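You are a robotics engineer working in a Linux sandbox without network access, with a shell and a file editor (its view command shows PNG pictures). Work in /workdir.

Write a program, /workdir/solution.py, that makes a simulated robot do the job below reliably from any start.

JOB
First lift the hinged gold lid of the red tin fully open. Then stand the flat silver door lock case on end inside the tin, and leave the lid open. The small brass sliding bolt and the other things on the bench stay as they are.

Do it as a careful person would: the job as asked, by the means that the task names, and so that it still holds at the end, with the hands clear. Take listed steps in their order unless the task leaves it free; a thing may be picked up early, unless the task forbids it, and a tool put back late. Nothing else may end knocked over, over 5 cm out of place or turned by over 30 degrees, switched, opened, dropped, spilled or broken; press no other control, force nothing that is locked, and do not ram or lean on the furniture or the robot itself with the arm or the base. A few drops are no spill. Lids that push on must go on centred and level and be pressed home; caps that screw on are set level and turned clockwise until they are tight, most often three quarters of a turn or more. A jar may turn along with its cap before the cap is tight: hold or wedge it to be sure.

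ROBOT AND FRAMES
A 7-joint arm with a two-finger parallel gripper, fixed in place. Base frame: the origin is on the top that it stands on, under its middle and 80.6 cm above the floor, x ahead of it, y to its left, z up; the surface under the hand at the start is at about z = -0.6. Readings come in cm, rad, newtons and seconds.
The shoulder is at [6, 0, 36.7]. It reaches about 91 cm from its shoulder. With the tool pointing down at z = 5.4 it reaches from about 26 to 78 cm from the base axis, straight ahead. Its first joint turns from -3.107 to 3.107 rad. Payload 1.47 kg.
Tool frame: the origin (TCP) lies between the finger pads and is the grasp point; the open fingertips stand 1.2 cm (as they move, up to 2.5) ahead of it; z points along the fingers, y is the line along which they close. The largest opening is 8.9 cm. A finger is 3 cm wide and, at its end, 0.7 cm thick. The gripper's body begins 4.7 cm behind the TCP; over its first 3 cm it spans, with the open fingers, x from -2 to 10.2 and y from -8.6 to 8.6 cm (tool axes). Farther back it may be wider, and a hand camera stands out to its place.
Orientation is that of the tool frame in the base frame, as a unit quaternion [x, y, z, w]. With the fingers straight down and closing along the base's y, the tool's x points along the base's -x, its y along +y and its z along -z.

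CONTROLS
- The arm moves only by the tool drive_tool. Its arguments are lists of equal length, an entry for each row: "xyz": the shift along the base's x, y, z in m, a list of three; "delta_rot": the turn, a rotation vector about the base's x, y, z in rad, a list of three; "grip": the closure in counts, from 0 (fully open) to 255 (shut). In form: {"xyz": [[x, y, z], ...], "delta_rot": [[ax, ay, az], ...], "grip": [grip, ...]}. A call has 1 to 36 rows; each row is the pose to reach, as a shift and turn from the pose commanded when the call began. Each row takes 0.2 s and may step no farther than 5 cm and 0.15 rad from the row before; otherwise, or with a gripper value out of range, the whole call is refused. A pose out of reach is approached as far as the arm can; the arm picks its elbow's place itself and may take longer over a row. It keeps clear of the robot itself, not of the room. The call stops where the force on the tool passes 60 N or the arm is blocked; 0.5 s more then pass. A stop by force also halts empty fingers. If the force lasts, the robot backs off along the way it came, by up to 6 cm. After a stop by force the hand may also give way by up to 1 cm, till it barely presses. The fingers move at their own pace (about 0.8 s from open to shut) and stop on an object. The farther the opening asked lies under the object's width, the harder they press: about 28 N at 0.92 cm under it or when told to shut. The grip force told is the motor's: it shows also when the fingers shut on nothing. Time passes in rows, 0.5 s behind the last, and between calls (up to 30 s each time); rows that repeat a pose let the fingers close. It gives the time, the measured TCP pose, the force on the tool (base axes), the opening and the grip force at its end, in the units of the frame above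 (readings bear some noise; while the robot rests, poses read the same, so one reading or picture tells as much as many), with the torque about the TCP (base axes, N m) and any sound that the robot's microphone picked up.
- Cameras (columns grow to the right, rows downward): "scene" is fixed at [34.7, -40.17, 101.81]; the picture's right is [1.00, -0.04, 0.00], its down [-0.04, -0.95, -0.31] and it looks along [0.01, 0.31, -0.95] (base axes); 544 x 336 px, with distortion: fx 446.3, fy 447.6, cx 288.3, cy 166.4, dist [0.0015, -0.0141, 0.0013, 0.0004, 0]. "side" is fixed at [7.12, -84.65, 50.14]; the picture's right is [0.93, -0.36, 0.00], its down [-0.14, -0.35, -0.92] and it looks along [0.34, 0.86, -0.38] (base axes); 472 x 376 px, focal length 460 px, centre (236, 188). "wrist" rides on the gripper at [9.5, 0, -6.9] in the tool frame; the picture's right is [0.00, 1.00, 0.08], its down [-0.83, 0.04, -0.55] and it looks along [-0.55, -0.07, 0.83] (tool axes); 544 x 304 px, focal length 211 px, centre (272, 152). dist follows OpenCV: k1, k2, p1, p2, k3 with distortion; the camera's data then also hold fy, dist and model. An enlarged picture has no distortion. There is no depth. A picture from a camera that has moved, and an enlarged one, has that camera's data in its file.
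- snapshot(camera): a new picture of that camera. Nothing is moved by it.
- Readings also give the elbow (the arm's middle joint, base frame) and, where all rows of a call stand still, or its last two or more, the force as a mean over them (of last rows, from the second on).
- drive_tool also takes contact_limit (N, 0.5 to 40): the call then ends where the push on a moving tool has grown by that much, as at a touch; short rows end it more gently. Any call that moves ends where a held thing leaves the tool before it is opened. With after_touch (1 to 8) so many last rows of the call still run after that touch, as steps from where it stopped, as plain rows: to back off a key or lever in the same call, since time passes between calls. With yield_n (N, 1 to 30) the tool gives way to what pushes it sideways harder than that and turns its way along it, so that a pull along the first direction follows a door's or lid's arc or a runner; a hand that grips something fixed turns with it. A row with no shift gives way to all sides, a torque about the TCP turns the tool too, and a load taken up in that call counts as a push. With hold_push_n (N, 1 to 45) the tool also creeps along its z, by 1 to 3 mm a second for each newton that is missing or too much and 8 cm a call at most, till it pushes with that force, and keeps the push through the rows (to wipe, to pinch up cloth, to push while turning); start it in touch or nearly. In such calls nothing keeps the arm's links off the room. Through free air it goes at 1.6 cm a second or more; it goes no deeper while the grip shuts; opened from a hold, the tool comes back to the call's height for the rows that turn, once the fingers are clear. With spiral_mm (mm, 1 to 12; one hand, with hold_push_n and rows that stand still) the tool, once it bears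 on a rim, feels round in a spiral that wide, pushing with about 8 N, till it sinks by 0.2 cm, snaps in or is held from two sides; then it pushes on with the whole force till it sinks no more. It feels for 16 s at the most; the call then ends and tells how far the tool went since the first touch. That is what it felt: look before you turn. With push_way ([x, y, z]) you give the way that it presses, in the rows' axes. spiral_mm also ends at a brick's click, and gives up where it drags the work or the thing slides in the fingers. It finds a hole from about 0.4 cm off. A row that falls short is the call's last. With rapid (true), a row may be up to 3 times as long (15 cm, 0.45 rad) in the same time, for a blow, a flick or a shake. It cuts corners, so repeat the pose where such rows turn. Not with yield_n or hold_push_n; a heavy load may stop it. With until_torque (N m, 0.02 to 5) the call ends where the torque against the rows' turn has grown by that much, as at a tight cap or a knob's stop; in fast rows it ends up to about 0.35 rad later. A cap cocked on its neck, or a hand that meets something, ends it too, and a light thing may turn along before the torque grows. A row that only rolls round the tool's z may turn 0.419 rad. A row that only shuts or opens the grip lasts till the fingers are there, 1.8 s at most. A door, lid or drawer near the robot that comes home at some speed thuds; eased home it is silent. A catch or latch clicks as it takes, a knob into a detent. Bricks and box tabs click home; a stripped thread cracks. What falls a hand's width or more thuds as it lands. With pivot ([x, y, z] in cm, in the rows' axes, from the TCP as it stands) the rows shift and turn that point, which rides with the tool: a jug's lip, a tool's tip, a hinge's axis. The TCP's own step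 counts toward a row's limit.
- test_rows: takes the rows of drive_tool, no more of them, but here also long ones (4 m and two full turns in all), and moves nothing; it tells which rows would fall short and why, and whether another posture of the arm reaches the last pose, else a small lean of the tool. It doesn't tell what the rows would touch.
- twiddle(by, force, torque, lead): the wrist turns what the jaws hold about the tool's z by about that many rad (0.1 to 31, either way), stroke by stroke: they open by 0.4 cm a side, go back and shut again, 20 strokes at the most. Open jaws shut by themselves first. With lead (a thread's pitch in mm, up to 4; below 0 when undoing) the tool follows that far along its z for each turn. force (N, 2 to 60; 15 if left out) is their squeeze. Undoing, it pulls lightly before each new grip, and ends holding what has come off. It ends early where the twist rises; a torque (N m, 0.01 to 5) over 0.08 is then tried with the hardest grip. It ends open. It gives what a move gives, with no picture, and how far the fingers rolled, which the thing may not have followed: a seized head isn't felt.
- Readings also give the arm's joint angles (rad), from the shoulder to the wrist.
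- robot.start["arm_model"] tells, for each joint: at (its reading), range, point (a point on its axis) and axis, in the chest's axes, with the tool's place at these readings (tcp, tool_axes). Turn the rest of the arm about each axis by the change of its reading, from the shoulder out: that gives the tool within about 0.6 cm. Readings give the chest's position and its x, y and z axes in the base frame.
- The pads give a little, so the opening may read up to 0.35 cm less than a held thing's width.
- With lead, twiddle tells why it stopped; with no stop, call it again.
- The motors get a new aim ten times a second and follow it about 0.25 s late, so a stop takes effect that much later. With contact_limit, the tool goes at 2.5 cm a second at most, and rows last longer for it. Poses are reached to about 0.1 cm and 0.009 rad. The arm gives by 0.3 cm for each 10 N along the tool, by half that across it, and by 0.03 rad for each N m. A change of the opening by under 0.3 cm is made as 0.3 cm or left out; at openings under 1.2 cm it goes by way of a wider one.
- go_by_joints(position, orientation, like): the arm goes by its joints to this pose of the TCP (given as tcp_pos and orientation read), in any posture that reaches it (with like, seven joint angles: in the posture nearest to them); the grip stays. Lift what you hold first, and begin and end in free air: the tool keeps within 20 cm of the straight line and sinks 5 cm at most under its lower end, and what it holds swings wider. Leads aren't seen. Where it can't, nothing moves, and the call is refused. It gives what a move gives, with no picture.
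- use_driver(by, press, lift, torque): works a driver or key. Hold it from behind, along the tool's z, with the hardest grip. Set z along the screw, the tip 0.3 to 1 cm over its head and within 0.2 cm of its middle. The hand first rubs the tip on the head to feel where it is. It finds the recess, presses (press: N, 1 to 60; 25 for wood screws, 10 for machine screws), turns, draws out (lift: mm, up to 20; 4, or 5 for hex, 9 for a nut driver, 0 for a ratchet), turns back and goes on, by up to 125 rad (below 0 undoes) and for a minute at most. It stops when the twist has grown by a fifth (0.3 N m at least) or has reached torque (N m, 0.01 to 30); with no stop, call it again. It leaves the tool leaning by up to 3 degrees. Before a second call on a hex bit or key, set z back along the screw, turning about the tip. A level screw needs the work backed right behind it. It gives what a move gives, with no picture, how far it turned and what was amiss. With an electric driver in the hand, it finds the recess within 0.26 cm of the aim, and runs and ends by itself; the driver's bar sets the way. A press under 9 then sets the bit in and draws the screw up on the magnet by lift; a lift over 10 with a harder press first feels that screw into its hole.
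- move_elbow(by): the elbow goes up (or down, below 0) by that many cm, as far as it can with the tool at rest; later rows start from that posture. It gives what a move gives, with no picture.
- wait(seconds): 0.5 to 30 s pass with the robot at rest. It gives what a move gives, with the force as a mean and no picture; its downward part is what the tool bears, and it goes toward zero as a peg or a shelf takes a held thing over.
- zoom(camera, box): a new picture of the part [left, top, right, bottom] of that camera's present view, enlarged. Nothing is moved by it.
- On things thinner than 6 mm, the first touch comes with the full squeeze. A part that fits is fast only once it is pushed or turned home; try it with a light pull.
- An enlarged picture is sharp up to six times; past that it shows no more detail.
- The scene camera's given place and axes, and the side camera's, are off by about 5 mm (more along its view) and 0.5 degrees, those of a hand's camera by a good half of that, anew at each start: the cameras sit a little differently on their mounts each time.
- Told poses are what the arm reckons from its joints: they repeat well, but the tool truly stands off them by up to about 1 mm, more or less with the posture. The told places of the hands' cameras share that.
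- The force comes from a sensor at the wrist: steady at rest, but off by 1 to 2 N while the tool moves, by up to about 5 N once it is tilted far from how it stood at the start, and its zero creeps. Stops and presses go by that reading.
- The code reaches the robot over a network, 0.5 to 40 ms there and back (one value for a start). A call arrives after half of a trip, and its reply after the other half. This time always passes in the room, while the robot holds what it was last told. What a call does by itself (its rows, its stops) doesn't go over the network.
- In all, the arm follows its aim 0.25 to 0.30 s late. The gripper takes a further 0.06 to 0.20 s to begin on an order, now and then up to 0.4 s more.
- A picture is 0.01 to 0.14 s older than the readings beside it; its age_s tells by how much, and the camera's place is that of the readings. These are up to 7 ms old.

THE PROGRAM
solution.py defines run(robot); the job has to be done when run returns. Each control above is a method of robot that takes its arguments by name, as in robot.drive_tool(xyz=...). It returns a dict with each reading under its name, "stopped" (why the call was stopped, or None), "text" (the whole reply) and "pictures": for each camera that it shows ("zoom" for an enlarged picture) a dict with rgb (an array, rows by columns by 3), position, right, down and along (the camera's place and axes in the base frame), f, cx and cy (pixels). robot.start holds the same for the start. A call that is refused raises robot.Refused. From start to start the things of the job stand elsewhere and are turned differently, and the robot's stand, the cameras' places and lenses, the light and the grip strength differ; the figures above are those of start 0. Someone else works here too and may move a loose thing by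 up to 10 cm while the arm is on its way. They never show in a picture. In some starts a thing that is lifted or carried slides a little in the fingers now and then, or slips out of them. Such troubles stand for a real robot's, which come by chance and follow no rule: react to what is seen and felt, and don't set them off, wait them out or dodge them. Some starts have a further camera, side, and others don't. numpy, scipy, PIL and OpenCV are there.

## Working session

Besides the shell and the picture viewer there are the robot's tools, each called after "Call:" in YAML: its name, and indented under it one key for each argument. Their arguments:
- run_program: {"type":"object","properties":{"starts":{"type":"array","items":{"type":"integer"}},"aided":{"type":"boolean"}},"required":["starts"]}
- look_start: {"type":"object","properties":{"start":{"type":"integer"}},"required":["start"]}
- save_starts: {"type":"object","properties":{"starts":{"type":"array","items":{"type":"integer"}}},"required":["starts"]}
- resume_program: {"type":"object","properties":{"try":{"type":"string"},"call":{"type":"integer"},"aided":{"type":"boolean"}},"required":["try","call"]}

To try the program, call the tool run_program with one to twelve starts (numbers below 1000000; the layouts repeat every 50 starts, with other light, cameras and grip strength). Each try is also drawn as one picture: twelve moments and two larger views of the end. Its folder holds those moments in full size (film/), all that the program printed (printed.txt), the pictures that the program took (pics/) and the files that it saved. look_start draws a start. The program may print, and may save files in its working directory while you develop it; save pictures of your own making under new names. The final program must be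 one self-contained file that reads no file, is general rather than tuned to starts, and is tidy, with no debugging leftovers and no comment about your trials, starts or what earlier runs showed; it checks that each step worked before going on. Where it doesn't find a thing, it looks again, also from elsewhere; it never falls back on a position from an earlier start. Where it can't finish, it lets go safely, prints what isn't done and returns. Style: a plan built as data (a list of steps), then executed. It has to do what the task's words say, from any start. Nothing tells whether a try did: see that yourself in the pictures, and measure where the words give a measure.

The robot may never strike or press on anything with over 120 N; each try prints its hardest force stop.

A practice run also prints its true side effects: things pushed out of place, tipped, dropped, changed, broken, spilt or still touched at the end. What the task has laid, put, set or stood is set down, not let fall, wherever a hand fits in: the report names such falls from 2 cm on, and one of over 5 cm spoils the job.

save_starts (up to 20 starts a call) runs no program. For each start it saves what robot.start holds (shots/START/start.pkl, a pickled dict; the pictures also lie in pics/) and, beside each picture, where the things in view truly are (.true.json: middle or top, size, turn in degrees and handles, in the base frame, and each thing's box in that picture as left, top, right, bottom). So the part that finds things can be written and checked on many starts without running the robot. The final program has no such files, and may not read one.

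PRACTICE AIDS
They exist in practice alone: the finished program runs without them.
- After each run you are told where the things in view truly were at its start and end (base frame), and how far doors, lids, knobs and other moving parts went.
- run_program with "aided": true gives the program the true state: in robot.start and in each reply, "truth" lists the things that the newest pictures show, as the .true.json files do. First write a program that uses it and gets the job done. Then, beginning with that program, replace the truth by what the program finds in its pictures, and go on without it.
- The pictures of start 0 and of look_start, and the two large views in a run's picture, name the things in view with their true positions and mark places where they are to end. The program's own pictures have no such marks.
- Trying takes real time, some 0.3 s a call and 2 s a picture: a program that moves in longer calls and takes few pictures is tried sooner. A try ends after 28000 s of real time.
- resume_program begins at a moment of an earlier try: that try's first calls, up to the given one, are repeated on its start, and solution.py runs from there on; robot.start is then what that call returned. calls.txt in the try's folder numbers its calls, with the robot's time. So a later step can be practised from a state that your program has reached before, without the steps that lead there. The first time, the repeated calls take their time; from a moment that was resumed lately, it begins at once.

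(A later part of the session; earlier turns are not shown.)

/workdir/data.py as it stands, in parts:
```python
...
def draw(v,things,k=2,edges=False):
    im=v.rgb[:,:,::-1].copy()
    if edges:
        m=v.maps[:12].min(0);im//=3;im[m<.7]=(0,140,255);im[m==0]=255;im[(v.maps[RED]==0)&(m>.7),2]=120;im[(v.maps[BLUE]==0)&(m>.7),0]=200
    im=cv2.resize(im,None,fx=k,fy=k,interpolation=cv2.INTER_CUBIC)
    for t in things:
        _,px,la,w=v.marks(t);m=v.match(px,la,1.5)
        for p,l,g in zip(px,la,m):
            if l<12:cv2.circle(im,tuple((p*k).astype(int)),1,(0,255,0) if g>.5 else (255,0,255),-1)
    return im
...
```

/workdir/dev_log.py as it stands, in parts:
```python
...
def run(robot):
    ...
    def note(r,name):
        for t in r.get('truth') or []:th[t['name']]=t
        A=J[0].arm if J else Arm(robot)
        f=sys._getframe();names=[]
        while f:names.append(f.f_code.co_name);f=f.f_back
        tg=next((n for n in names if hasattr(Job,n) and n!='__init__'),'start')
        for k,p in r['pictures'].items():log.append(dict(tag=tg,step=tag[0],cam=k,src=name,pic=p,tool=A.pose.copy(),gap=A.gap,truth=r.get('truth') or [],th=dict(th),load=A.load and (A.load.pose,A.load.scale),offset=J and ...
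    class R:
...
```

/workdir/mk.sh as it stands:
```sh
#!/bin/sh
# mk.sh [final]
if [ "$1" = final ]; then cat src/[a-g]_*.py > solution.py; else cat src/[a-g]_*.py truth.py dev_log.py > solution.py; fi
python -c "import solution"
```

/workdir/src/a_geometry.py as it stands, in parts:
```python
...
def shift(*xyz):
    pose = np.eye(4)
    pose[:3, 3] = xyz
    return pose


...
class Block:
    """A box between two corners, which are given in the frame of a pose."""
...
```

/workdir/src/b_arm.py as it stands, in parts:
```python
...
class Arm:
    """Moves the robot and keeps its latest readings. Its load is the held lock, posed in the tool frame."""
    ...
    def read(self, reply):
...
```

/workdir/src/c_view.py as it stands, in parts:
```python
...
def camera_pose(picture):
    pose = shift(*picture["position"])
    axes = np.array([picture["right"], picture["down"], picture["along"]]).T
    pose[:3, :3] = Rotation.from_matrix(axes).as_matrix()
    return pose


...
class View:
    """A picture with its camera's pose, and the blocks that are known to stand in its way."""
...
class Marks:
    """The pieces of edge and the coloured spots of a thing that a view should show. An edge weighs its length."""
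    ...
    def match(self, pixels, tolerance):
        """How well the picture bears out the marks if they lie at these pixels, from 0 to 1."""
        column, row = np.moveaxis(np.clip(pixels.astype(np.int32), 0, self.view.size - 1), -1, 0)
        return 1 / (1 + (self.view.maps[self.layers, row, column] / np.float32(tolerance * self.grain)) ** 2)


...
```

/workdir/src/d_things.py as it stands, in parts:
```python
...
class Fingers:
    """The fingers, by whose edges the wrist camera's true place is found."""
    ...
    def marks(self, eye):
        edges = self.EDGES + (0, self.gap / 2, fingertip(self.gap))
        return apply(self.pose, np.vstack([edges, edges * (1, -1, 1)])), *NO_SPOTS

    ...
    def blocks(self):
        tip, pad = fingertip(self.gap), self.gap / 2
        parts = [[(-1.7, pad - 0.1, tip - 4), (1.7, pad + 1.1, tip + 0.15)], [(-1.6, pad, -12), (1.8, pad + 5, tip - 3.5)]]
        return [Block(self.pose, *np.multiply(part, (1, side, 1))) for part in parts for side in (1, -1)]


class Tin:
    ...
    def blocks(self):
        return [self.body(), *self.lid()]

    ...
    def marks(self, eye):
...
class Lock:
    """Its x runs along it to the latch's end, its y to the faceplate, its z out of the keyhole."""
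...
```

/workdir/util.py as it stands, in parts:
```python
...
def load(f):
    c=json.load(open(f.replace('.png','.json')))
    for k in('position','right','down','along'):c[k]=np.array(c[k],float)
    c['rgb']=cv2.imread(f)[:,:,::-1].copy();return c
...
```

```bash
cd /workdir && cat src/e_find.py src/f_plans.py
```

```text
# ---------------------------------------------------------------- finding things in pictures

REACH = 105     # nothing is sought farther from the base than this


def peaks(image, apart, count):
    """The pixels of an image's highest peaks, the highest first."""
    rows, columns = np.nonzero(image == ndimage.maximum_filter(image, apart))
    order = np.argsort(-image[rows, columns])[:count]
    return np.column_stack([columns, rows])[order]


def fit_fingers(views, gap):
    """The views' poses are given in the tool frame. State: how far the fingers seem to stand from their place."""
    return best_fit(Fit(lambda state: Fingers(shift(*state), gap), guess, (0.15, 0.15, 0.15), views, (0, 0.5))
                    for guess in product((-0.25, 0.25), repeat=3))


def fit_tin(views, place, bench, known=None):
    """The best fit of the tin near a place, whichever way it is turned and however far it is open."""
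    scale, sure = (known.scale, (0.15, 0.008)) if known else (1, (1, 0.08))
    guesses = [(*place[:2], bench, yaw * DEG, scale, angle * DEG) for yaw in range(0, 360, 30) for angle in (10, 55, 100)]
    return best_fit(Fit(Tin, guess, (2, 2, sure[0] / 2, 0.25, sure[1] / 2, 0.2), views) for guess in guesses)


def spot_tins(view, bench):
    """What might be the tin among the red patches of a view, the likeliest first."""
    redness = cv2.GaussianBlur(np.clip(view.redness, -0.05, 0.3), (0, 0), 5)
    pixels = peaks(redness, 41, 8)
    places = view.ground(pixels[redness[pixels[:, 1], pixels[:, 0]] > -0.02], bench + Tin.HEIGHT / 2)
    fits = [fit_tin([view], place, bench) for place in places[np.linalg.norm(places, axis=1) < REACH][:5]]
    return [fit.thing for fit in sorted(fits, key=Fit.score, reverse=True) if fit.score() > 25]


def lying_lock(state, rest):
    """State: x, y, bench height, yaw, scale."""
    return Lock(shift(*state[:3]) @ turn(Z, state[3]) @ rest, state[4])


def from_above(view, height, density=5):
    """The view as its camera would show it if it pointed straight down, with so many pixels to the cm."""
    grid = np.array(list(product(np.linspace(0, 1, 12), repeat=2))) * view.size
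    shown = view.ground(grid, height)
    drop = view.eye[2] - height
    shown = shown[(np.linalg.norm(shown, axis=1) < REACH) & (np.linalg.norm(shown - view.eye, axis=1) < 2 * drop)]
    if len(shown) < 10:
        return None
    pose, focal = shift(*view.eye) @ turn(X, np.pi), density * drop
    shown = density * apply(inverse(pose), shown)[:, :2]
    pixels = np.stack(np.meshgrid(*[np.arange(low, high) + 0.5 for low, high in zip(shown.min(0), shown.max(0))]), -1)
    source = view.project(apply(pose, np.dstack([pixels / density, np.full(pixels.shape[:2], drop)]))) - 0.5
    rgb = cv2.remap(view.rgb, source.astype(np.float32), None, cv2.INTER_CUBIC, borderMode=cv2.BORDER_REPLICATE)
    return View(rgb, pose, focal, -shown.min(0))


def spot_locks(view, bench, rests=(np.eye(4),)):
    """Fits of what might be the lying lock in a view, the likeliest first."""
    plan = from_above(view, bench + 1.5)
    if plan is None:
        return []
    closeness = 1 / (1 + (plan.maps[:DIRECTIONS] / 2) ** 2)
    closeness -= 0.7 * cv2.blur(closeness.mean(0), (15, 15))
    margin, (width, height) = 70, plan.size
    closeness = np.pad(closeness, ((0, 0), (margin, margin), (margin, margin)))
    middle = plan.ground(plan.size[None] / 2, bench + 1.5)[0]
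    guesses = []
    for rest, yaw in product(rests, np.arange(0, 360, 6) * DEG):
        marks = Marks(plan, lying_lock((*middle[:2], bench, yaw, 1), rest))
        corners = np.round(marks.pixels - plan.size / 2).astype(int) + margin
        total = sum(np.float32(weight) * closeness[layer, top:top + height, left:left + width]
                    for (left, top), layer, weight in zip(corners, marks.layers, marks.weights))
        for pixel in peaks(total, 25, 2):
            place = plan.ground(pixel[None] + 0.5, bench + 1.5)[0]
            guesses.append((total[pixel[1], pixel[0]], (*place[:2], bench, yaw, 1), rest))
    guesses.sort(key=lambda guess: -guess[0])
    fits = [Fit(partial(lying_lock, rest=rest), state, (0.4, 0.4, 0.1, 0.06, 0.04), [view]).refine(4)
            for _, state, rest in guesses[:24]]
    return sorted(fits, key=Fit.score, reverse=True)


def find_carton(views, lock):
    """The blue box beside the lock, as a list of one block or none."""
    places = apply(lock.pose, ring(0, 0, 0, 15, 8)[1:])
    guesses = [(*place[:2], lock.pose[2, 3], yaw * DEG, 16.3, 12.8, 8.9) for place in places for yaw in range(0, 180, 45)]
    fit = best_fit(Fit(Carton, guess, (4, 4, 0.1, 0.3, 0.7, 0.6, 0.4), views) for guess in guesses)
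    if fit.share() < 0.25:
        return []
    half = fit.thing.size / 2 + 0.2
    return [Block(fit.thing.pose, half * (-1, -1, 0), half * (1, 1, 2))]


def held_lock(state, gripped, pivot):
    """State: the shift and the turn about the pivot by which it has slipped in the fingers."""
    return Lock(pivot @ shift(*state[:3]) @ turn(state[3:]) @ inverse(pivot) @ gripped.pose, gripped.scale)


def fit_held(view, tool, load):
    build = partial(held_lock, gripped=Lock(tool @ load.pose, load.scale), pivot=tool @ shift(-0.8, 0, fingertip(load.width) - 0.8))
    prior = np.zeros(6), np.array([1.5, 0.2, 1.5, 0.05, 0.8, 0.05])
    return best_fit(Fit(build, (x, 0, z, 0, droop * DEG, 0), (0.4, 0.1, 0.4, 0.015, 0.08, 0.015), [view], prior)
                    for droop in range(-80, 41, 10) for x, z in ((0, 0), (-0.6, 0.6), (0.5, -0.5), (0.7, 0.7), (-0.7, -0.7)))


# ---------------------------------------------------------------- choosing grasps

CLUTTER = 5.0           # how high small things on the bench may reach
TALL = 16.0             # how high things may reach that were not looked at
OVERSWING = 3 * DEG     # the lid is swung this far past its stop
PAD_HALF = 1.5
LOOSE, SNUG = 1.0, 0.5  # how much wider than the lock the jaws stand on their way, and just before they shut

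# Each of these begins in a posture, from which the tool follows a path of poses.
Stroke = namedtuple("Stroke", "cost joints path width opening angle")
Pick = namedtuple("Pick", "cost joints path lift load")
Setting = namedtuple("Setting", "cost joints path")


def pad_grip(facing, slant, point, gap):
    """The tool's pose with the pads' foremost corner at the point.

    The fingers point along the z of `facing`, turned by the slant about its y.
    Where an edge of the pads lies nearly square to that z, they slide along it, to cover the point well.
    """
    side, lean = (1 if slant >= 0 else -1), abs(slant)
    if lean < np.pi / 4:
        slide = -min(PAD_HALF, 0.12 / max(np.tan(lean), 1e-6))
    else:
        slide = min(1.2, 0.12 * abs(np.tan(lean)))
    return (shift(*point) @ facing @ shift(side * slide, 0, 0) @ turn(Y, slant)
            @ shift(side * PAD_HALF, 0, -fingertip(gap)))


def lid_grips(tin):
    """Ways to hold the lid, in its own frame: (tool pose, width held, opening, cost)."""
    (_, _, under), (edge, side, top) = Tin.LID * tin.scale
    tab_low, tab_high = Tin.TAB * tin.scale
    tab_width, tab_thickness = (tab_high - tab_low)[1:]
    tab_root = (edge + 0.22, 0, (tab_low[2] + tab_high[2]) / 2)
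    by_sides = turn(Y, -np.pi / 2)
    by_faces = by_sides @ turn(Z, np.pi / 2)
    grips = []
    for slant in np.arange(-90, 91, 15) * DEG:
        corner_on = abs(np.sin(2 * slant))
        grips.append((pad_grip(by_sides, slant, tab_root, tab_width), tab_width, tab_width + 1.6, 1.0 + 0.5 * corner_on))
        grips.append((pad_grip(by_faces, slant, tab_root, tab_thickness), tab_thickness, 1.9, 0.5 + 0.5 * corner_on))
    for slant in np.arange(-120, 121, 30) * DEG:
        spot = (edge - 1.6, -np.sign(slant) * (side - 1.6), (under + top) / 2)
        pose = shift(*spot) @ turn(Z, -slant) @ by_faces @ shift(0, 0, -fingertip(top - under))
        grips.append((pose, top - under, 2.0, 0.0))
    return [(pose @ turn(Z, flip), *rest) for pose, *rest in grips for flip in (0, np.pi)]


def lid_strokes(arm, tin, others):
    """Strokes that swing the lid farther open, the best first. A path has two poses of approach, then the arc."""
    grips = lid_grips(tin)
    last = Tin.FULLY_OPEN + OVERSWING
    angles = np.linspace(tin.angle, last, max(int((last - tin.angle) / (6 * DEG)), 0) + 2)
    lid_poses = np.array([tin.lid_pose(angle) for angle in angles])
    back = shift(0, 0, -4)
    paths, tight = [], []
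    for pose, width, opening, _ in grips:
        arc = lid_poses @ pose
        paths.append([shift(0, 0, 7) @ arc[0] @ back, arc[0] @ back, *arc])
        swept = np.concatenate([between(paths[-1][:3], 1, 1), arc])
        room = np.min([hand_clearance(swept, arm.balls(gap), [tin.body()]) for gap in (width, opening)], axis=0)
        tight.append(np.minimum.accumulate(room)[-len(arc):])
    paths, tight = np.array(paths), np.array(tight)
    usable = np.flatnonzero(tight[:, 1] > 0.05)
    index, joints = arm.chain.postures(paths[usable, 0])
    index = usable[index]
    if not len(index):
        return
    postures, strain = arm.chain.follow(joints, paths[index])
    balls = arm.balls(4.5)
    room = np.minimum(arm.room(postures, others + [level(tin.state[2] + CLUTTER)], balls),
                      arm.room(postures, [tin.body()], balls[balls[:, 3] > 1]) + 1)
    room = np.minimum.accumulate(room, 1)
    cost = (strain + np.where(room > 1, 3 / np.maximum(room, 1), np.inf))[:, 2:]
    can_leave = arm.chain.solve((paths[index, 2:] @ back).reshape(-1, 4, 4), postures[:, 2:].reshape(-1, 7), 6)[1]
    cost[~can_leave.reshape(cost.shape) | (tight[index] < 0.05)] = np.inf
    cost += (np.array([grip[3] for grip in grips])[index] + 0.7 * np.abs(joints[:, 2]))[:, None]
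    cost += np.where(angles < last, 3 + 2.5 * np.abs(last - 35 * DEG - angles), 0)
    cost[:, (angles < tin.angle + 20 * DEG) & (angles < last)] = np.inf
    for best in np.argsort(cost.min(1)):
        end = np.argmin(cost[best])
        if np.isinf(cost[best, end]):
            return
        path, (_, width, opening, _) = paths[index[best]], grips[index[best]]
        yield Stroke(cost[best, end], joints[best], path[:end + 3], width, opening, angles[end])


def lock_grip(lock, end, dip):
    """The tool's pose, in the lock's frame, that holds it across its width near one end.

    The fingers dip towards its middle. They sit so near the end that only their thin tips enter the tin.
    """
    rim = (Tin.HEIGHT - Tin.WALL - Lock.PLATE[1, 0]) * lock.scale
    corner = min(rim + 2.3 * np.sin(dip) - 0.8 * np.cos(dip) + 0.1, Lock.BODY[1, 0] * lock.scale - 0.2)
    heading = turn(Z, np.pi if end > 0 else 0)
    return (heading @ shift(-corner, 0, 0.25) @ turn(Y, np.pi / 2 + dip) @ turn(Z, np.pi)
            @ shift(PAD_HALF, 0, -fingertip(lock.width)))


def best_rise(options, balls, tin, neighbours):
    """Of some (cost, pose), the one that can best be left upwards, straight or slanting: (cost, path)."""
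    heights = np.array([0, 2, 4, 7, 10, 13])
    slants = [(0, 0, 0), *ring(0, 0, 0, 0.4, 6)[1:]]
    rises = np.array([[shift(*np.multiply(slant, max(height - 2, 0)) + height * Z) for height in heights] for slant in slants])
    paths = rises @ np.array([pose for _, pose in options])[:, None, None]
    costs = np.array([cost for cost, _ in options])[:, None] + np.linalg.norm(slants, axis=1)
    for blocks, wanted, least in ((tin.blocks(), 1.2, 0.2), (neighbours, 0.45, -0.3)):
        room = hand_clearance(paths, balls, blocks + STAND)
        costs += 4 * np.maximum(wanted + 0.08 * heights - room, 0).max(-1)
        costs[room.min(-1) < least] = np.inf
    return costs.min(), paths.reshape(-1, len(heights), 4, 4)[np.argmin(costs)]


def lock_picks(arm, lock, tin, neighbours):
    """Ways to pick up the lying lock from which it can be stood in the tin, the best first.

    Where a neighbour leaves no room for the knuckles, the hand comes down leaning away from it,
    and then swings the lock's end aside on the bench while it straightens up.
    """
    opening = lock.width + LOOSE
    open_hand, shut_hand = (balls[balls[:, 3] > 0.45] for balls in (arm.balls(opening), arm.balls(lock.width + SNUG)))
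    picks = []
    for end, dip in product((-1, 1), np.array([45, 40, 50, 55, 60, 68]) * DEG):
        grip = lock_grip(lock, end, dip)
        if not len(arm.chain.postures([lock.pose @ grip])[0]):
            continue
        spot = apply(grip, (-PAD_HALF, 0, fingertip(lock.width)))
        pivot, deeper = shift(-end * 2.8, 0, 0), shift(0, 0, fingertip(lock.width) - fingertip(opening))
        entries, seats = [], []
        for lean in np.arange(-14, 15, 2) * DEG:
            foot = shift(*spot) @ shift(0, np.sign(lean) * (opening / 2 + 0.5), 0)
            entries.append((8 * abs(lean), lock.pose @ shift(0, -lean, 0) @ foot @ turn(X, -lean) @ inverse(foot) @ grip @ deeper))
            seats.append((8 * abs(lean), lock.pose @ pivot @ turn(Z, lean) @ inverse(pivot) @ grip))
        held = Lock(inverse(grip), lock.scale)
        corners = np.vstack([block.corners() for block in held.screens()])
        laden = np.vstack([shut_hand, np.column_stack([corners, np.full(len(corners), -0.8)])])
        (down_cost, down), (up_cost, up) = best_rise(entries, open_hand, tin, neighbours), best_rise(seats, laden, tin, neighbours)
        path = np.concatenate([down[::-1], up])
        _, joints = arm.chain.postures(path[:1])
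        if np.isinf(down_cost + up_cost) or not len(joints):
            continue
        setting = next(lock_settings(arm, held, tin, neighbours), None)
        if setting is None:
            continue
        postures, strain = arm.chain.follow(joints, np.tile(path, (len(joints), 1, 1, 1)))
        blocks = neighbours + tin.blocks() + [level(tin.state[2] + CLUTTER)]
        room = arm.room(postures, blocks, open_hand[open_hand[:, 3] > 3.9]).min(1)
        costs = 2 * abs(dip - 45 * DEG) + down_cost + up_cost + setting.cost + strain[:, -1] + 0.7 * np.abs(joints[:, 2])
        costs += np.where(room > 0.5, 3 / np.maximum(room, 0.5), np.inf)
        picks += [Pick(cost, posture, down[::-1], up, held) for posture, cost in zip(joints, costs) if np.isfinite(cost)]
    return sorted(picks, key=lambda pick: pick.cost)


def lock_settings(arm, held, tin, others):
    """Ways to stand the held lock in the tin, the best first.

    The lock goes in with a slight cant, which keeps its latch off the wall and leaves it nearly upright.
    """
    down = np.sign(held.pose[:3, 3] @ held.pose[:3, 0])
    hanging = turn(X, -4 * DEG) @ turn(Y, down * np.pi / 2)
    foot = apply(hanging, held.outline())[:, 2].min()
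    tool = hanging @ inverse(held.pose)
    middle = apply(hanging, (0, 0, 1.3))[0], apply(tool, (PAD_HALF, 0, fingertip(held.width)))[1]
    tool = shift(-middle[0], -middle[1], Tin.WALL * tin.scale - foot) @ tool
    balls = arm.balls(held.width + SNUG, held)
    walls, lid = tin.walls(), tin.lid()
    above = Tin.HEIGHT * tin.scale + 2.5
    rises = np.array([shift(0, 0, height) for height in (above, 10, 7, 4, 2, 0)])
    offsets = np.array(list(product((-1.2, -0.6, 0, 0.6, 1.2), (-0.25, 0, 0.25))))
    nudges = np.array([shift(*offset, 0) for offset in offsets])
    paths, costs = [], []
    for yaw in np.arange(24) * 15 * DEG:
        poses = tin.pose @ turn(Z, yaw) @ nudges @ tool
        room = np.minimum(hand_clearance(poses, balls, walls), hand_clearance(poses, balls, lid) - 0.2)
        cost = 8 * np.maximum(0.6 - room, 0) + 0.4 * np.abs(offsets).sum(1)
        best = np.argmin(cost)
        if room[best] > 0.05 and hand_clearance(rises @ poses[best], balls, lid).min() > 0.3:
            paths.append(rises @ poses[best])
            costs.append(cost[best] + 0.7 * abs(np.sin(2 * yaw)))
    if not paths:
        return
    paths = np.array(paths)
    index, joints = arm.chain.postures(paths[:, 0])
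    if not len(index):
        return
    postures, strain = arm.chain.follow(joints, paths[index])
    bulk = balls[balls[:, 3] > 1]
    room = np.minimum(arm.room(postures, others + tin.blocks(), bulk),
                      arm.room(postures, [level(tin.state[2] + CLUTTER)], bulk) + 1).min(1)
    cost = np.array(costs)[index] + strain[:, -1] + 0.7 * np.abs(joints[:, 2])
    cost += np.where(room > 0.4, 1 / np.maximum(room, 0.4), np.inf)
    for best in np.argsort(cost + 0.25 * np.linalg.norm(joints - arm.joints, axis=1)):
        if np.isfinite(cost[best]):
            yield Setting(cost[best], joints[best], paths[index[best]])
```

```bash
cd /workdir && cat src/g_job.py
```

```text
# ---------------------------------------------------------------- looking

class Eyes:
    """Takes the pictures."""

    def __init__(self, arm):
        self.arm, self.robot = arm, arm.robot
        self.first = self.robot.start["pictures"]
        self.offset = None

    @staticmethod
    def view(picture, pose, screens=()):
        return View(picture["rgb"], pose, picture["f"], (picture["cx"], picture["cy"]), screens)

    def calibrate(self):
        """Find by the open fingers how far the wrist camera sits from its told place."""
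        pictures = [self.robot.snapshot(camera="wrist")["pictures"]["wrist"]]
        if abs(self.robot.start["finger_gap"] - self.arm.gap) < 0.1:
            pictures.append(self.first["wrist"])
        fit = fit_fingers([self.view(picture, self.arm.camera) for picture in pictures], self.arm.gap)
        if fit.share() < 0.25:
            raise Trouble("the fingers do not show clearly")
        self.offset = -fit.state

    def fixed(self):
        """Views of the fixed cameras, taken as enlargements because those have no distortion."""
        for name, first in self.first.items():
            if name != "wrist":
                picture = self.robot.zoom(camera=name, box=[0, 0, *first["rgb"].shape[1::-1]])["pictures"]["zoom"]
                yield self.view(picture, camera_pose(picture))

    def framing(self, points):
        """The box of the wrist picture that shows the points with a margin."""
        first = self.first["wrist"]
        local = apply(inverse(self.arm.pose @ self.arm.camera), points)
        pixels = (first["cx"], first["cy"]) + first["f"] * local[:, :2] / np.maximum(local[:, 2:], 1)
        whole = np.array(first["rgb"].shape[1::-1])
        size = whole * np.clip(((np.ptp(pixels, axis=0) + 50) / whole).max(), 0.55, 1)
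        corner = np.clip((pixels.min(0) + pixels.max(0) - size) / 2, 0, whole - size)
        return [int(round(value)) for value in (*corner, *corner + size)]

    def wrist(self, around=None, screens=(), load_hides=True):
        """A view of the wrist camera, enlarged around some points if they are given."""
        arm = self.arm
        arm.wait()
        if around is None:
            picture = self.robot.snapshot(camera="wrist")["pictures"]["wrist"]
        else:
            picture = self.robot.zoom(camera="wrist", box=self.framing(around))["pictures"]["zoom"]
        screens = [*screens, *Fingers(arm.pose, arm.gap).blocks()]
        if arm.load and load_hides:
            screens += Lock(arm.pose @ arm.load.pose, arm.load.scale).screens()
        return self.view(picture, shift(*arm.pose[:3, :3] @ self.offset) @ camera_pose(picture), screens)


# ---------------------------------------------------------------- the job

# Places on the bench to look at in a search: bearing from the shoulder in degrees, and distance.
LOOKOUTS = [(-30, 58), (15, 62), (-75, 52), (-30, 38), (-15, 78), (60, 55), (-55, 75), (-115, 50)]


class Job:
    """What is known of the bench, and the actions of the plan."""

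    def __init__(self, robot):
        self.arm = Arm(robot)
        self.eyes = Eyes(self.arm)
        self.bench = 0.0
        self.tin, self.tin_is_seen = None, False
        self.lock, self.lock_is_seen = None, False
        self.neighbours = []
        self.pick = None
        self.lock_is_stood = False
        self.setbacks = 0

    def obstacles(self, tin=None):
        tin = tin or self.tin
        if tin is None:
            return [level(self.bench + 2.2 * Tin.HEIGHT)]
        return [*tin.blocks(), *self.neighbours, level(self.bench + (CLUTTER + 1 if self.arm.load else TALL))]

    def begin(self, options):
        """Travel to the start of the best option that the arm can follow. After setbacks others come first."""
        options = deque(islice(options, 12))
        options.rotate(-3 * max(self.setbacks - 1, 0))
        for option in options:
            if self.arm.travel(option.joints, self.obstacles()) and self.arm.can_glide(option.path):
                return option
        raise Trouble("the hand finds no clear way there")

    def look_at(self, target, sights, tin=None):
        """Sights are (azimuth from the target's bearing, dip) in degrees, and distance."""
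        bearing = self.arm.chain.bearing(target)
        sights = [(bearing + azimuth * DEG, dip * DEG, distance) for azimuth, dip, distance in sights]
        return self.arm.aim(target, sights, self.obstacles(tin))

    def go_to_lookout(self, bearing, distance):
        target = self.arm.chain.points[0] * (1, 1, 0) + apply(turn(Z, bearing * DEG), distance * X)
        sights = [(bearing * DEG, dip * DEG, 56) for dip in (55, 70, 85)]
        return self.arm.aim(target, sights, self.obstacles(), rolls=(-20, 20, 160, 180, 200))

    def far_views(self):
        """Views of the bench from one place after another."""
        for lookout in LOOKOUTS:
            if self.go_to_lookout(*lookout):
                yield self.eyes.wrist()
                yield from self.eyes.fixed()

    def calibrate(self):
        self.go_to_lookout(*LOOKOUTS[self.setbacks])
        self.eyes.calibrate()

    # ---- the tin

    def tin_guesses(self):
        if self.tin:
            yield self.tin
        for view in self.far_views():
            yield from spot_tins(view, self.bench)[:1]

    def find_tin(self):
        for guess in self.tin_guesses():
            corners = np.vstack([block.corners() for block in guess.blocks()])
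            middle, distance = (corners.min(0) + corners.max(0)) / 2, 21 + 0.75 * np.ptp(corners[:, 2])
            sides = [[(side * azimuth, dip, distance) for azimuth, dip in ((60, 45), (45, 45), (25, 45), (45, 65))] for side in (1, -1)]
            views = [self.eyes.wrist(corners, self.neighbours) for sights in sides if self.look_at(middle, sights, guess)]
            fit = fit_tin(views, guess.state, self.bench, self.tin) if len(views) >= (1 if self.tin else 2) else None
            if fit and fit.share() > 0.33:
                self.tin, self.tin_is_seen, self.bench = fit.thing, True, fit.state[2]
                return
        raise Trouble("it is nowhere to be seen")

    def tin_is_in_place(self):
        fit = Fit(Tin, self.tin.state, (0.2, 0.2, 0.1, 0.01, 0.003, 0.015), [self.eyes.wrist()]).refine(5)
        return fit.share() > 0.25 and np.linalg.norm((fit.state - self.tin.state)[:3]) < 0.6

    def lid_is_open(self):
        """With the lock in the hand the lid cannot be swung, so then a little less will do for the while."""
        return self.tin.angle > Tin.FULLY_OPEN - (30 if self.arm.load else 3) * DEG

    def swing_lid(self):
        arm, tin = self.arm, self.tin
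        self.put_back()
        arm.jaws(4.5)
        stroke = self.begin(lid_strokes(arm, tin, self.neighbours))
        near, grasp, *arc = stroke.path[1:]
        self.tin_is_seen = False
        arm.jaws(stroke.opening)
        try:
            for pose in (near, grasp):
                if arm.feel(pose, step=0.5) > 0.3 or not self.tin_is_in_place():
                    raise Trouble("the lid is not where it was")
            arm.jaws(0)
            if not max(stroke.width - 0.4, 0.15) < arm.gap < stroke.width + 0.5:
                raise Trouble("the fingers missed the lid")
            if arm.glide(arc, 1.5, 0.06):
                raise Trouble("the swing was stopped")
            arm.glide([tin.lid_pose(min(stroke.angle, Tin.FULLY_OPEN)) @ inverse(tin.lid_pose(stroke.angle)) @ arc[-1]])
        finally:
            arm.jaws(stroke.opening)
            away = arm.pose @ shift(0, 0, -4)
            arm.glide([away, shift(0, 0, 6) @ away], 1.2)

    # ---- the lock on the bench

    def lock_guesses(self):
        if self.lock:
            yield self.lock.pose[:3, 3]
        for view in self.far_views():
            yield from [fit.state[:3] for fit in spot_locks(view, self.bench)[:1] if fit.score() > 18]

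    def find_lock(self):
        screens = self.tin.blocks()
        for guess in self.lock_guesses():
            if not self.look_at(guess, [(30, dip, 34) for dip in (80, 70, 60)] + [(0, 55, 42), (0, 80, 45)]):
                continue
            views = [self.eyes.wrist(ring(*guess, 14, 8), screens)]
            fits = spot_locks(views[0], self.bench)
            if not fits or fits[0].share() < 0.33:
                continue
            found = fits[0]
            place, side = found.state[:3], np.sign(wrap(self.arm.chain.bearing(found.state) - self.arm.chain.bearing(self.tin.state)))
            if self.look_at(place + 2 * Z, [(side * azimuth, 50, 36) for azimuth in (10, 30, 50, -20)]):
                views.append(self.eyes.wrist(ring(*place + 2 * Z, 16, 8), screens))
            self.neighbours = find_carton(views, found.thing) or self.neighbours
            self.lock = Fit(found.build, found.state, (0.1, 0.1, 0.1, 0.01, 0.01), views).refine(5).thing
            self.lock_is_seen = True
            return
        raise Trouble("it is nowhere to be seen")

    def lock_is_in_place(self):
        lock = self.lock
        build = partial(held_lock, gripped=lock, pivot=lock.pose)
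        fit = Fit(build, np.zeros(6), (0.2, 0.2, 0.1, 0.003, 0.003, 0.015), [self.eyes.wrist()]).refine(5)
        return fit.share() > 0.3 and np.linalg.norm(fit.state[:3]) < 0.5

    def pick_lock(self):
        arm, lock = self.arm, self.lock
        self.lock_is_seen = False
        arm.jaws(lock.width + LOOSE)
        self.pick = pick = self.begin(lock_picks(arm, lock, self.tin, self.neighbours))
        try:
            self.come_down(pick)
        except Trouble:
            arm.glide([pose for pose in pick.path[::-1] if pose[2, 3] > arm.pose[2, 3]] or pick.path[:1], 1.2)
            raise
        arm.load, arm.load_swings = pick.load, False
        arm.glide(pick.lift[1:], 1.2)
        self.see_load()
        if arm.load_swings:
            arm.glide([shift(0, 0, 8) @ arm.pose], 1.2)

    def come_down(self, pick):
        """Go down a pick's path, making sure that the lock is still there, and shut the jaws on it."""
        arm, lock = self.arm, self.lock
        entry, seat = pick.path[-1], pick.lift[0]
        if arm.glide(pick.path[1:-2], 0.5, contact_limit=6) or not self.lock_is_in_place():
            raise Trouble("the lock case is not where it was")
        free = arm.torque
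        if arm.feel(pick.path[-2]) > 0.3 or arm.feel(entry, 0.2) > 0.3:
            blocked = np.sign((arm.torque - free) @ lock.pose[:3, 0])
            if self.lock_is_in_place():
                self.draw_aside(entry, -1.4 * blocked * lock.pose[:3, 1])
            raise Trouble("a finger came down on something")
        if not self.lock_is_in_place():
            raise Trouble("the lock case is not where it was")
        if np.linalg.norm(difference(entry, seat)[1]) > DEG:
            arm.jaws(lock.width + SNUG)
            arm.feel(seat, limit=8)
        arm.jaws(0)
        if abs(arm.gap - lock.width) > 0.5:
            arm.jaws(lock.width + LOOSE)
            raise Trouble("the fingers missed the lock case")

    def draw_aside(self, entry, way):
        """Pinch the lock by the ridge of its faceplate, and draw that end over the bench."""
        arm, lock = self.arm, self.lock
        corner = apply(entry, (-PAD_HALF, 0, fingertip(0.3)))
        ridge = apply(inverse(lock.pose), corner)[0], Lock.PLATE[:, 1].mean() * lock.scale, Lock.BODY[1, 2] * lock.scale + 0.15
        pinch = shift(*apply(lock.pose, ridge) - corner) @ entry
        arm.glide([shift(0, 0, 4.5) @ entry], 1)
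        arm.jaws(1.5)
        if arm.feel(shift(0, 0, 2) @ pinch) < 0.3 and arm.feel(pinch, 0.2) < 0.4:
            arm.jaws(0)
            arm.feel(shift(*way) @ arm.pose, limit=8)
            arm.jaws(1.5)

    # ---- the lock in the hand

    def see_load(self):
        """Measure how the lock sits in the fingers. Tells by how much it has slipped since the last time."""
        arm = self.arm
        fit = fit_held(self.eyes.wrist(load_hides=False), arm.pose, self.pick.load)
        if self.load_is_lost() or fit.share() < 0.3:
            raise Trouble("the lock case does not sit in the fingers as it should")
        before, arm.load = arm.load, Lock(inverse(arm.pose) @ fit.thing.pose, arm.load.scale)
        arm.load_swings |= abs(fit.state[4]) > 20 * DEG
        return np.linalg.norm(apply(arm.load.pose - before.pose, before.outline()), axis=1).max()

    def load_is_lost(self):
        return self.arm.load is not None and self.arm.gap < self.arm.load.width - 1

    def stand_lock(self):
        arm = self.arm
        for _ in range(4):
            setting = self.begin(lock_settings(arm, arm.load, self.tin, self.neighbours))
            if self.see_load() < 0.6:
                break
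            arm.load_swings = False
        else:
            raise Trouble("the lock case keeps slipping")
        above, seat = setting.path[[0, -1]]
        self.tin_is_seen = False
        try:
            if not self.tin_is_in_place() and not self.setbacks:
                raise Trouble("the tin is not where it was")
            if arm.feel(shift(0, 0, 1) @ seat, limit=3) > 0.3 + self.setbacks / 2 or not self.tin_is_in_place():
                raise Trouble("the lock case did not go into the tin")
            arm.feel(shift(0, 0, -0.8) @ seat, 0.08, limit=3)
            if self.load_is_lost():
                raise Trouble("the lock case slipped out")
        except Trouble:
            arm.glide([above], 0.8)
            raise
        arm.jaws(arm.gap + 0.6)
        self.lock, arm.load, self.lock_is_stood = Lock(arm.pose @ arm.load.pose, arm.load.scale), None, True
        arm.glide([shift(0, 0, 5) @ arm.pose], 0.5)
        arm.glide([above])

    def put_back(self):
        """Lay a held lock down where it was picked up."""
        arm = self.arm
        if arm.load is None:
            return
        if arm.travel(self.pick.joints, self.obstacles()):
            arm.glide(self.pick.lift[:0:-1], 0.5, contact_limit=10)
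        arm.feel(shift(0, 0, self.bench - arm.pose[2, 3]) @ arm.pose)
        arm.jaws(arm.gap + SNUG)
        arm.load = None
        arm.glide([shift(0, 0, 12) @ arm.pose], 0.5, contact_limit=10)

    def take_stock(self):
        """After a setback: is the lock still in the hand?"""
        self.arm.wait()
        if self.load_is_lost():
            self.lock = Lock(shift(*self.arm.pose[:2, 3], self.bench), self.lock.scale)
            self.arm.load, self.tin_is_seen = None, False


# ---------------------------------------------------------------- the plan

Step = namedtuple("Step", "name act is_done tries")

PLAN = [
    Step("check the wrist camera", Job.calibrate, lambda job: job.eyes.offset is not None, 4),
    Step("find the red tin", Job.find_tin, lambda job: job.tin_is_seen, 20),
    Step("find the lock case", Job.find_lock, lambda job: job.lock_is_seen or job.arm.load or job.lock_is_stood, 10),
    Step("open the lid fully", Job.swing_lid, Job.lid_is_open, 8),
    Step("pick up the lock case", Job.pick_lock, lambda job: job.arm.load or job.lock_is_stood, 8),
    Step("stand the lock case in the tin", Job.stand_lock, lambda job: job.lock_is_stood, 6),
]


def run(robot):
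    """Always works at the first step whose result does not hold, so what comes undone is done again."""
    job = Job(robot)
    tries, setbacks = Counter(), Counter()
    while step := next((step for step in PLAN if not step.is_done(job)), None):
        if tries[step] == step.tries:
            with suppress(Trouble, robot.Refused):
                job.put_back()
            print("Not done:", "; ".join(later.name for later in PLAN[PLAN.index(step):]))
            return
        tries[step] += 1
        job.setbacks = setbacks[step]
        try:
            step.act(job)
        except (Trouble, robot.Refused) as trouble:
            print(f"Could not {step.name}: {trouble}")
            setbacks[step] += 1
            job.take_stock()
    print("Done: the lid is open and the lock case stands in the tin.")
```

```bash
cd /workdir && cat truth.py off1.py util.py mont.py; ls runs; ls runs/010_start27 runs/010_start27/pics | head -60; cat runs/010_start27/printed.txt
```

```text
def true_tin(th):
    T=th['spiced caddy lid'];s=max(th['lock case']['size'])/15;fr=np.cross(Z,unit(T['axis']))
    p=np.array(T['pivot'])+fr*4.7*s-Z*11.7*s
    return Tin([*p,np.arctan2(fr[1],fr[0]),s,T['now']*DEG])
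def true_lock(th):
    L=th['lock case'];s=L['size'][0]/15
    return Lock(shift(*L['centre'][:2],(L['foot_top_z'][0]+L['centre'][2]-1.1*s)/2)@turn(Z,L['yaw']*DEG),s)
def true_box(th):
    B=th.get('large screw box')
    if not B:return []
    h=np.array(B['size'])/2
    return [Block(shift(*B['centre'])@turn(Z,B['yaw']*DEG),-h,h+(0,0,.6))]
exec(open('data.py').read())
def layout(s):
    class r:start=pickle.load(open(f'shots/{s}/start.pkl','rb'))
    th={}
    for f in glob.glob(f'shots/{s}/pics/*.true.json'):
        for t in json.load(open(f))['things']: th[t['name']]=t
    for f in sorted(glob.glob(f'runs/*_start{s}/log.pkl'))[-1:]:
        for e in pickle.load(open(f,'rb'))[0]:
            for t in e['truth']: th.setdefault(t['name'],t)
    return Arm(r),th
def pinfo(p,lock):
    g=inverse(lock.pose)@p.path[-1];u=inverse(lock.pose)@p.lift[0]
    return f"end {np.sign(g[0,3]):.0f} dip {np.arcsin(abs(u[2,2]))/DEG:.0f} lean {np.arcsin(g[2,1])/DEG:.0f} swing {np.arcsin(u[0,1])/DEG:.0f} slant {np.linalg.norm((p.path[0]-p.path[-1])[:2,3]):.0f} {np.linalg.norm((p.lift[0]-p.lift[-1])[:2,3]):.0f} c{p.cost:.1f}"
if __name__=='__main__':
  for s in [int(a) for a in sys.argv[1:]] or range(40):
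    A,th=layout(s);tin=true_tin(th);lock=true_lock(th);box=true_box(th)
    tin=Tin([*tin.state[:5],Tin.FULLY_OPEN]);t1=time.time()
    P=lock_picks(A,lock,tin,box)
    print(s,'box' if box else '',pinfo(P[0],lock) if P else 'NOPICK',len(P),'%.1f'%(time.time()-t1))
import numpy as np,json,cv2,glob,pickle
from scipy.spatial.transform import Rotation as Rot
np.set_printoptions(precision=2,suppress=True,linewidth=200)
def load(f):
    c=json.load(open(f.replace('.png','.json')))
    for k in('position','right','down','along'):c[k]=np.array(c[k],float)
    c['rgb']=cv2.imread(f)[:,:,::-1].copy();return c
def proj(c,P):
    d=np.asarray(P,float)-c['position'];z=d@c['along'];x=d@c['right']/z;y=d@c['down']/z
    if 'dist' in c:
        k1,k2,p1,p2,k3=c['dist'];r=x*x+y*y;g=1+r*(k1+r*(k2+r*k3))
        x,y=x*g+2*p1*x*y+p2*(r+2*x*x),y*g+p1*(r+2*y*y)+2*p2*x*y
    return np.stack([c['cx']+c['f']*x,c['cy']+c.get('fy',c['f'])*y],-1)
def rect(c,o,ex,ey,hw,hh,s=40,grid=True):
    u,v=np.meshgrid(np.arange(-hw*s,hw*s)/s,np.arange(hh*s,-hh*s,-1)/s)
    q=(proj(c,np.array(o)+u[...,None]*ex+v[...,None]*ey)-0.5).astype(np.float32)
    im=cv2.remap(c['rgb'],q[...,0],q[...,1],cv2.INTER_CUBIC)[:,:,::-1].copy()
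    if grid:
        im[::s,::4]=(0,255,0);im[::4,::s]=(0,255,0);im[hh*s]=(0,0,255);im[:,hw*s]=(0,0,255)
    return im
import sys,cv2,numpy as np
def mont(files,out,cols=3,scale=1,labels=None):
    ims=[cv2.imread(f) if isinstance(f,str) else f for f in files]
    h=max(i.shape[0] for i in ims);w=max(i.shape[1] for i in ims)
    rows=(len(ims)+cols-1)//cols
    M=np.zeros((rows*h,cols*w,3),np.uint8)
    for k,i in enumerate(ims):
        i=i.copy()
        l=labels[k] if labels else (files[k] if isinstance(files[k],str) else '')
        cv2.putText(i,str(l)[-40:],(2,12),0,0.4,(0,0,0),3);cv2.putText(i,str(l)[-40:],(2,12),0,0.4,(0,255,255),1)
        M[k//cols*h:k//cols*h+i.shape[0],k%cols*w:k%cols*w+i.shape[1]]=i
    if scale!=1:M=cv2.resize(M,None,fx=scale,fy=scale,interpolation=cv2.INTER_AREA if scale<1 else cv2.INTER_CUBIC)
    cv2.imwrite(out,M)
if __name__=='__main__':
    mont(sys.argv[4:],sys.argv[1],int(sys.argv[2]),float(sys.argv[3]))
003_start0
004_start0
005_start0
005_start22
007_start0
007_start10
007_start27
008_start0
008_start10
008_start27
008_start3
009_start0
009_start24
009_start27
009_start28
009_start3
009_start37
010_start1
010_start27
010_start28
runs/010_start27:
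calls.txt
film
film.png
log.pkl
pics
printed.txt
solution.py

runs/010_start27/pics:
000_scene.json
000_scene.png
000_side.json
000_side.png
000_wrist.json
000_wrist.png
002_wrist.json
002_wrist.png
005_wrist.json
005_wrist.png
010_zoom.json
010_zoom.png
014_zoom.json
014_zoom.png
019_wrist.json
019_wrist.png
020_zoom.json
020_zoom.png
024_zoom.json
024_zoom.png
029_zoom.json
029_zoom.png
039_wrist.json
039_wrist.png
042_wrist.json
042_wrist.png
053_zoom.json
053_zoom.png
057_zoom.json
057_zoom.png
065_wrist.json
065_wrist.png
072_zoom.json
072_zoom.png
077_zoom.json
077_zoom.png
086_wrist.json
086_wrist.png
091_wrist.json
091_wrist.png
096_wrist.json
096_wrist.png
Could not pick up the lock case: the lock case is not where it was
Could not stand the lock case in the tin: the hand finds no clear way there
Could not stand the lock case in the tin: the hand finds no clear way there
Could not stand the lock case in the tin: the hand finds no clear way there
Could not stand the lock case in the tin: the hand finds no clear way there
Could not stand the lock case in the tin: the hand finds no clear way there
Could not stand the lock case in the tin: the hand finds no clear way there
Not done: stand the lock case in the tin
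Traceback (most recent call last):
  File "solution.py", line 1407, in run
    P('end #%d %.0fs'%(R.n,time.time()-T0));pickle.dump((log,th),open('log.pkl','wb'));open('dev.txt','w').write('\n'.join(out)+'\n')
                                            ~~~~~~~~~~~^^^^^^^^^^^^^^^^^^^^^^^^^^^^^^^
_pickle.PicklingError: Can't pickle <class '<run_path>.Job'>: import of module '<run_path>' failed
```

View /workdir/start0/pics/000_side.png

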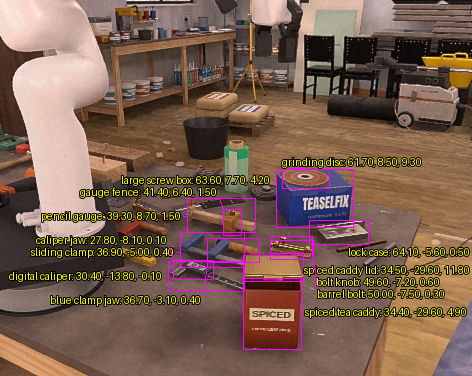

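```bash
cd /workdir && python - <<'E'
s=open('dev_log.py').read()
s=s.replace("offset=J and J[0].eyes.offset,tin=J and J[0].tin and J[0].tin.state,lock=J and J[0].lock and (J[0].lock.pose,J[0].lock.scale)","joints=A.joints.copy(),offset=J[0].eyes.offset if J else None,tin=J[0].tin.state if J and J[0].tin else None,lock=(J[0].lock.pose,J[0].lock.scale) if J and J[0].lock else None,nb=[(b.pose,b.half) for b in J[0].neighbours] if J else [],n=R.n if J else 0")
s=s.replace("pickle.dump((log,th),open('log.pkl','wb'));open('dev.txt','w').write('\\n'.join(out)+'\\n')","open('dev.txt','w').write('\\n'.join(out)+'\\n');pickle.dump((log,th),open('log.pkl','wb'))")
open('dev_log.py','w').write(s)
s=open('data.py').read()
s=s.replace("_,px,la,w=v.marks(t);m=v.match(px,la,1.5)","M=Marks(v,t);px,la=M.pixels,M.layers;m=M.match(px,1.5)")
s=s[:s.index('def calib')]
s+='''def log(name): return pickle.load(open(glob.glob(f'runs/{name}/log.pkl')[0],'rb'))[0]
def eview(e,screens=(),fingers=True):
    P=camera_pose(e['pic'])
    w=e['src']=='wrist' or e['cam']=='wrist'
    if w and e['offset'] is not None:P=shift(*e['tool'][:3,:3]@e['offset'])@P
    return View(e['pic']['rgb'],P,e['pic']['f'],(e['pic']['cx'],e['pic']['cy']),(Fingers(e['tool'],e['gap']).blocks() if w and fingers else [])+list(screens))
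def eblocks(e): return [Block(p,-h,h) for p,h in e['nb']]
def earm(s,e=None):
    class r:start=pickle.load(open(f'shots/{s%50 if s%50<40 else 0}/start.pkl','rb'))
    A=Arm(r)
    if e:
        A.pose,A.joints,A.gap=e['tool'],e['joints'],e['gap'];A.load=e['load'] and Lock(*e['load'])
    return A
'''
open('data.py','w').write(s)
E
./mk.sh
```

```text
(no output)
```

Call:
run_program:
  starts: [27,1]
  aided: true

```text
start 27: the program ran to its end; ended at 118 s after 75 calls; force stops 0; side effects: none; picture: runs/011_start27/film.png
truly, at the start (base frame, cm): spiced caddy lid middle [74.5, -41.6, 13.2], turned to 17.7 degrees (shut 0.0, open 105.0); lock case middle [84.0, -19.5, 0.2], turned -7.0 degrees
truly, at the end (base frame, cm): spiced caddy lid middle [78.3, -36.6, 16.2], turned to 105.0 degrees (shut 0.0, open 105.0); lock case middle [77.4, -19.8, 0.2], turned 15.0 degrees; inside of the spiced caddy top [74.2, -41.8, -0.7], turned -38.0 degrees; grinding disc middle [79.5, -5.8, 7.7], turned 15.0 degrees; lock latch middle [79.3, -16.1, -0.1], slid to -0.0 (shut 0.0, open 1.2); large screw box middle [81.6, -6.5, 3.2], turned -7.0 degrees; door spindle middle [84.2, -24.9, -0.6], turned -4.0 degrees; bolt knob middle [67.1, -22.3, 0.4], slid to 0.0 (shut 0.0, open 3.1); barrel bolt middle [67.6, -22.6, 0.0], turned -36.0 degrees; door spindle middle [87.6, -28.6, -0.6], turned 24.0 degrees; spiced tea caddy middle [74.2, -41.8, 5.1], turned -38.0 degrees; blue clamp jaw middle [55.5, -18.0, 0.1], slid to -3.62 (shut -3.6, open 11.4); strap hinge leaf middle [64.0, -0.8, -0.8], turned to -0.0 degrees (shut 0.0, open 175.0); gauge fence middle [55.8, -6.7, 1.2], slid to 0.0 (shut 0.0, open 8.4); sliding clamp middle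 [55.8, -20.0, 0.1], turned -46.0 degrees; backing pad middle [74.2, 8.9, 0.2], turned -18.0 degrees
truly, parts that move: spiced caddy lid turns from 0 (shut) to 105 (open) degrees: 17.7 at the start, 17.3 to 105 on the way, 105 at the end; top leg of the rule turns from 0 (shut) to 180 (open) degrees: 0 at the start, 0 to 0 on the way, 0 at the end; third leg of the rule turns from 0 (shut) to 180 (open) degrees: 0 at the start, 0 to 0 on the way, 0 at the end; second leg of the rule turns from 0 (shut) to 180 (open) degrees: 0 at the start, 0 to 0 on the way, 0 at the end; caliper jaw slides from 0 (shut) to 110 (open) mm: -0 at the start, -0 to -0 on the way, -0 at the end; red clamp jaw slides from -36 (shut) to 114 (open) mm: -36.2 at the start, -36.2 to -36.2 on the way, -36.2 at the end; bolt knob slides from 0 (shut) to 31 (open) mm: -0 at the start, -0 to -0 on the way, 0 at the end; blue clamp jaw slides from -36 (shut) to 114 (open) mm: -36.2 at the start, -36.2 to -36.2 on the way, -36.2 at the end
Could not stand the lock case in the tin: the hand finds no clear way there
Could not stand the lock case in the tin: the hand finds no clear way there
Could not stand the lock case in the tin: the hand finds no clear way there
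Could not stand the lock case in the tin: the hand finds no clear way there
Could not stand the lock case in the tin: the hand finds no clear way there
Could not stand the lock case in the tin: the hand finds no clear way there
Not done: stand the lock case in the tin

start 1: the program ran to its end; ended at 184 s after 126 calls; force stops 0; side effects: none; picture: runs/011_start1/film.png
truly, at the start (base frame, cm): spiced caddy lid middle [11.9, -53.4, 12.4], turned to 6.7 degrees (shut 0.0, open 105.0); lock case middle [51.1, -48.8, 0.8], turned -49.0 degrees; masking film roll middle [60.5, -12.8, 7.1], turned -124.0 degrees; grinding disc middle [60.9, -34.7, 9.0], turned -69.0 degrees; gauge fence middle [37.4, -22.8, 1.9], slid to 0.0 (shut 0.0, open 8.5); pencil gauge middle [37.3, -19.6, 1.8], turned -89.0 degrees; strap hinge leaf middle [49.9, -23.1, -0.2], turned to -0.0 degrees (shut 0.0, open 175.0); strap hinge middle [48.5, -16.5, -0.2], turned -78.0 degrees; large screw box middle [60.5, -36.9, 4.2], turned -91.0 degrees; steel butt hinge leaf middle [50.3, -6.7, -0.2], turned to -0.0 degrees (shut 0.0, open 175.0); blue clamp jaw middle [30.4, -28.1, 0.7], slid to -3.5 (shut -3.5, open 11.0); sliding clamp middle [29.3, -29.7, 0.7], turned -89.0 degrees; backing pad middle [64.4, -21.5, 0.8], turned -89.0 degrees; bolt knob middle [34.8, -37.5, 1.1], slid to -0.0 (shut 0.0, open 3.2); bevel tongue middle [37.7, -0.9, 1.6], turned to 0.0 degrees (shut 0.0, open 90.0); steel butt hinge middle [50.0, -3.0, -0.2], turned -84.0 degrees
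truly, at the end (base frame, cm): spiced caddy lid middle [18.6, -53.4, 16.2], turned to 104.9 degrees (shut 0.0, open 105.0); lock case middle [12.4, -52.8, 6.9], turned -93.0 degrees; inside of the spiced caddy top [12.3, -53.1, -0.1], turned -93.0 degrees; bolt knob middle [34.8, -37.5, 1.1], slid to -0.0 (shut 0.0, open 3.2); barrel bolt middle [34.6, -38.0, 0.7], turned -112.0 degrees; blue clamp jaw middle [30.4, -28.1, 0.7], slid to -3.5 (shut -3.5, open 11.0); digital caliper middle [19.1, -34.9, 0.2], turned -77.0 degrees; sliding clamp middle [29.3, -29.7, 0.7], turned -89.0 degrees; caliper jaw middle [19.0, -28.6, 0.4], slid to -0.0 (shut 0.0, open 11.0); gauge fence middle [37.4, -22.8, 1.9], slid to 0.0 (shut 0.0, open 8.5); spiced tea caddy middle [12.3, -53.1, 5.5], turned -93.0 degrees; pencil gauge middle [37.3, -19.6, 1.8], turned -89.0 degrees; lock latch middle [12.5, -56.2, 5.0], slid to 0.22 (shut 0.0, open 1.1); door spindle middle [46.6, -52.4, 0.1], turned -46.0 degrees; grinding disc middle [60.9, -34.7, 9.0], turned -69.0 degrees; strap hinge leaf middle [49.9, -23.1, -0.2], turned to -0.0 degrees (shut 0.0, open 175.0)
truly, parts that move: spiced caddy lid turns from 0 (shut) to 105 (open) degrees: 6.7 at the start, 6.6 to 105 on the way, 104.9 at the end; gauge fence slides from 0 (shut) to 85 (open) mm: 0 at the start, 0 to 0 on the way, 0 at the end; strap hinge leaf turns from 0 (shut) to 175 (open) degrees: -0 at the start, -0 to -0 on the way, -0 at the end; steel butt hinge leaf turns from 0 (shut) to 175 (open) degrees: -0 at the start, -0 to -0 on the way, -0 at the end; blue clamp jaw slides from -35 (shut) to 110 (open) mm: -35 at the start, -35 to -35 on the way, -35 at the end; bolt knob slides from 0 (shut) to 32 (open) mm: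 -0 at the start, -0 to -0 on the way, -0 at the end; bevel tongue turns from 0 (shut) to 90 (open) degrees: 0 at the start, 0 to 0 on the way, 0 at the end; red clamp jaw slides from -35 (shut) to 110 (open) mm: -35 at the start, -35 to -35 on the way, -35 at the end
Done: the lid is open and the lock case stands in the tin.
```

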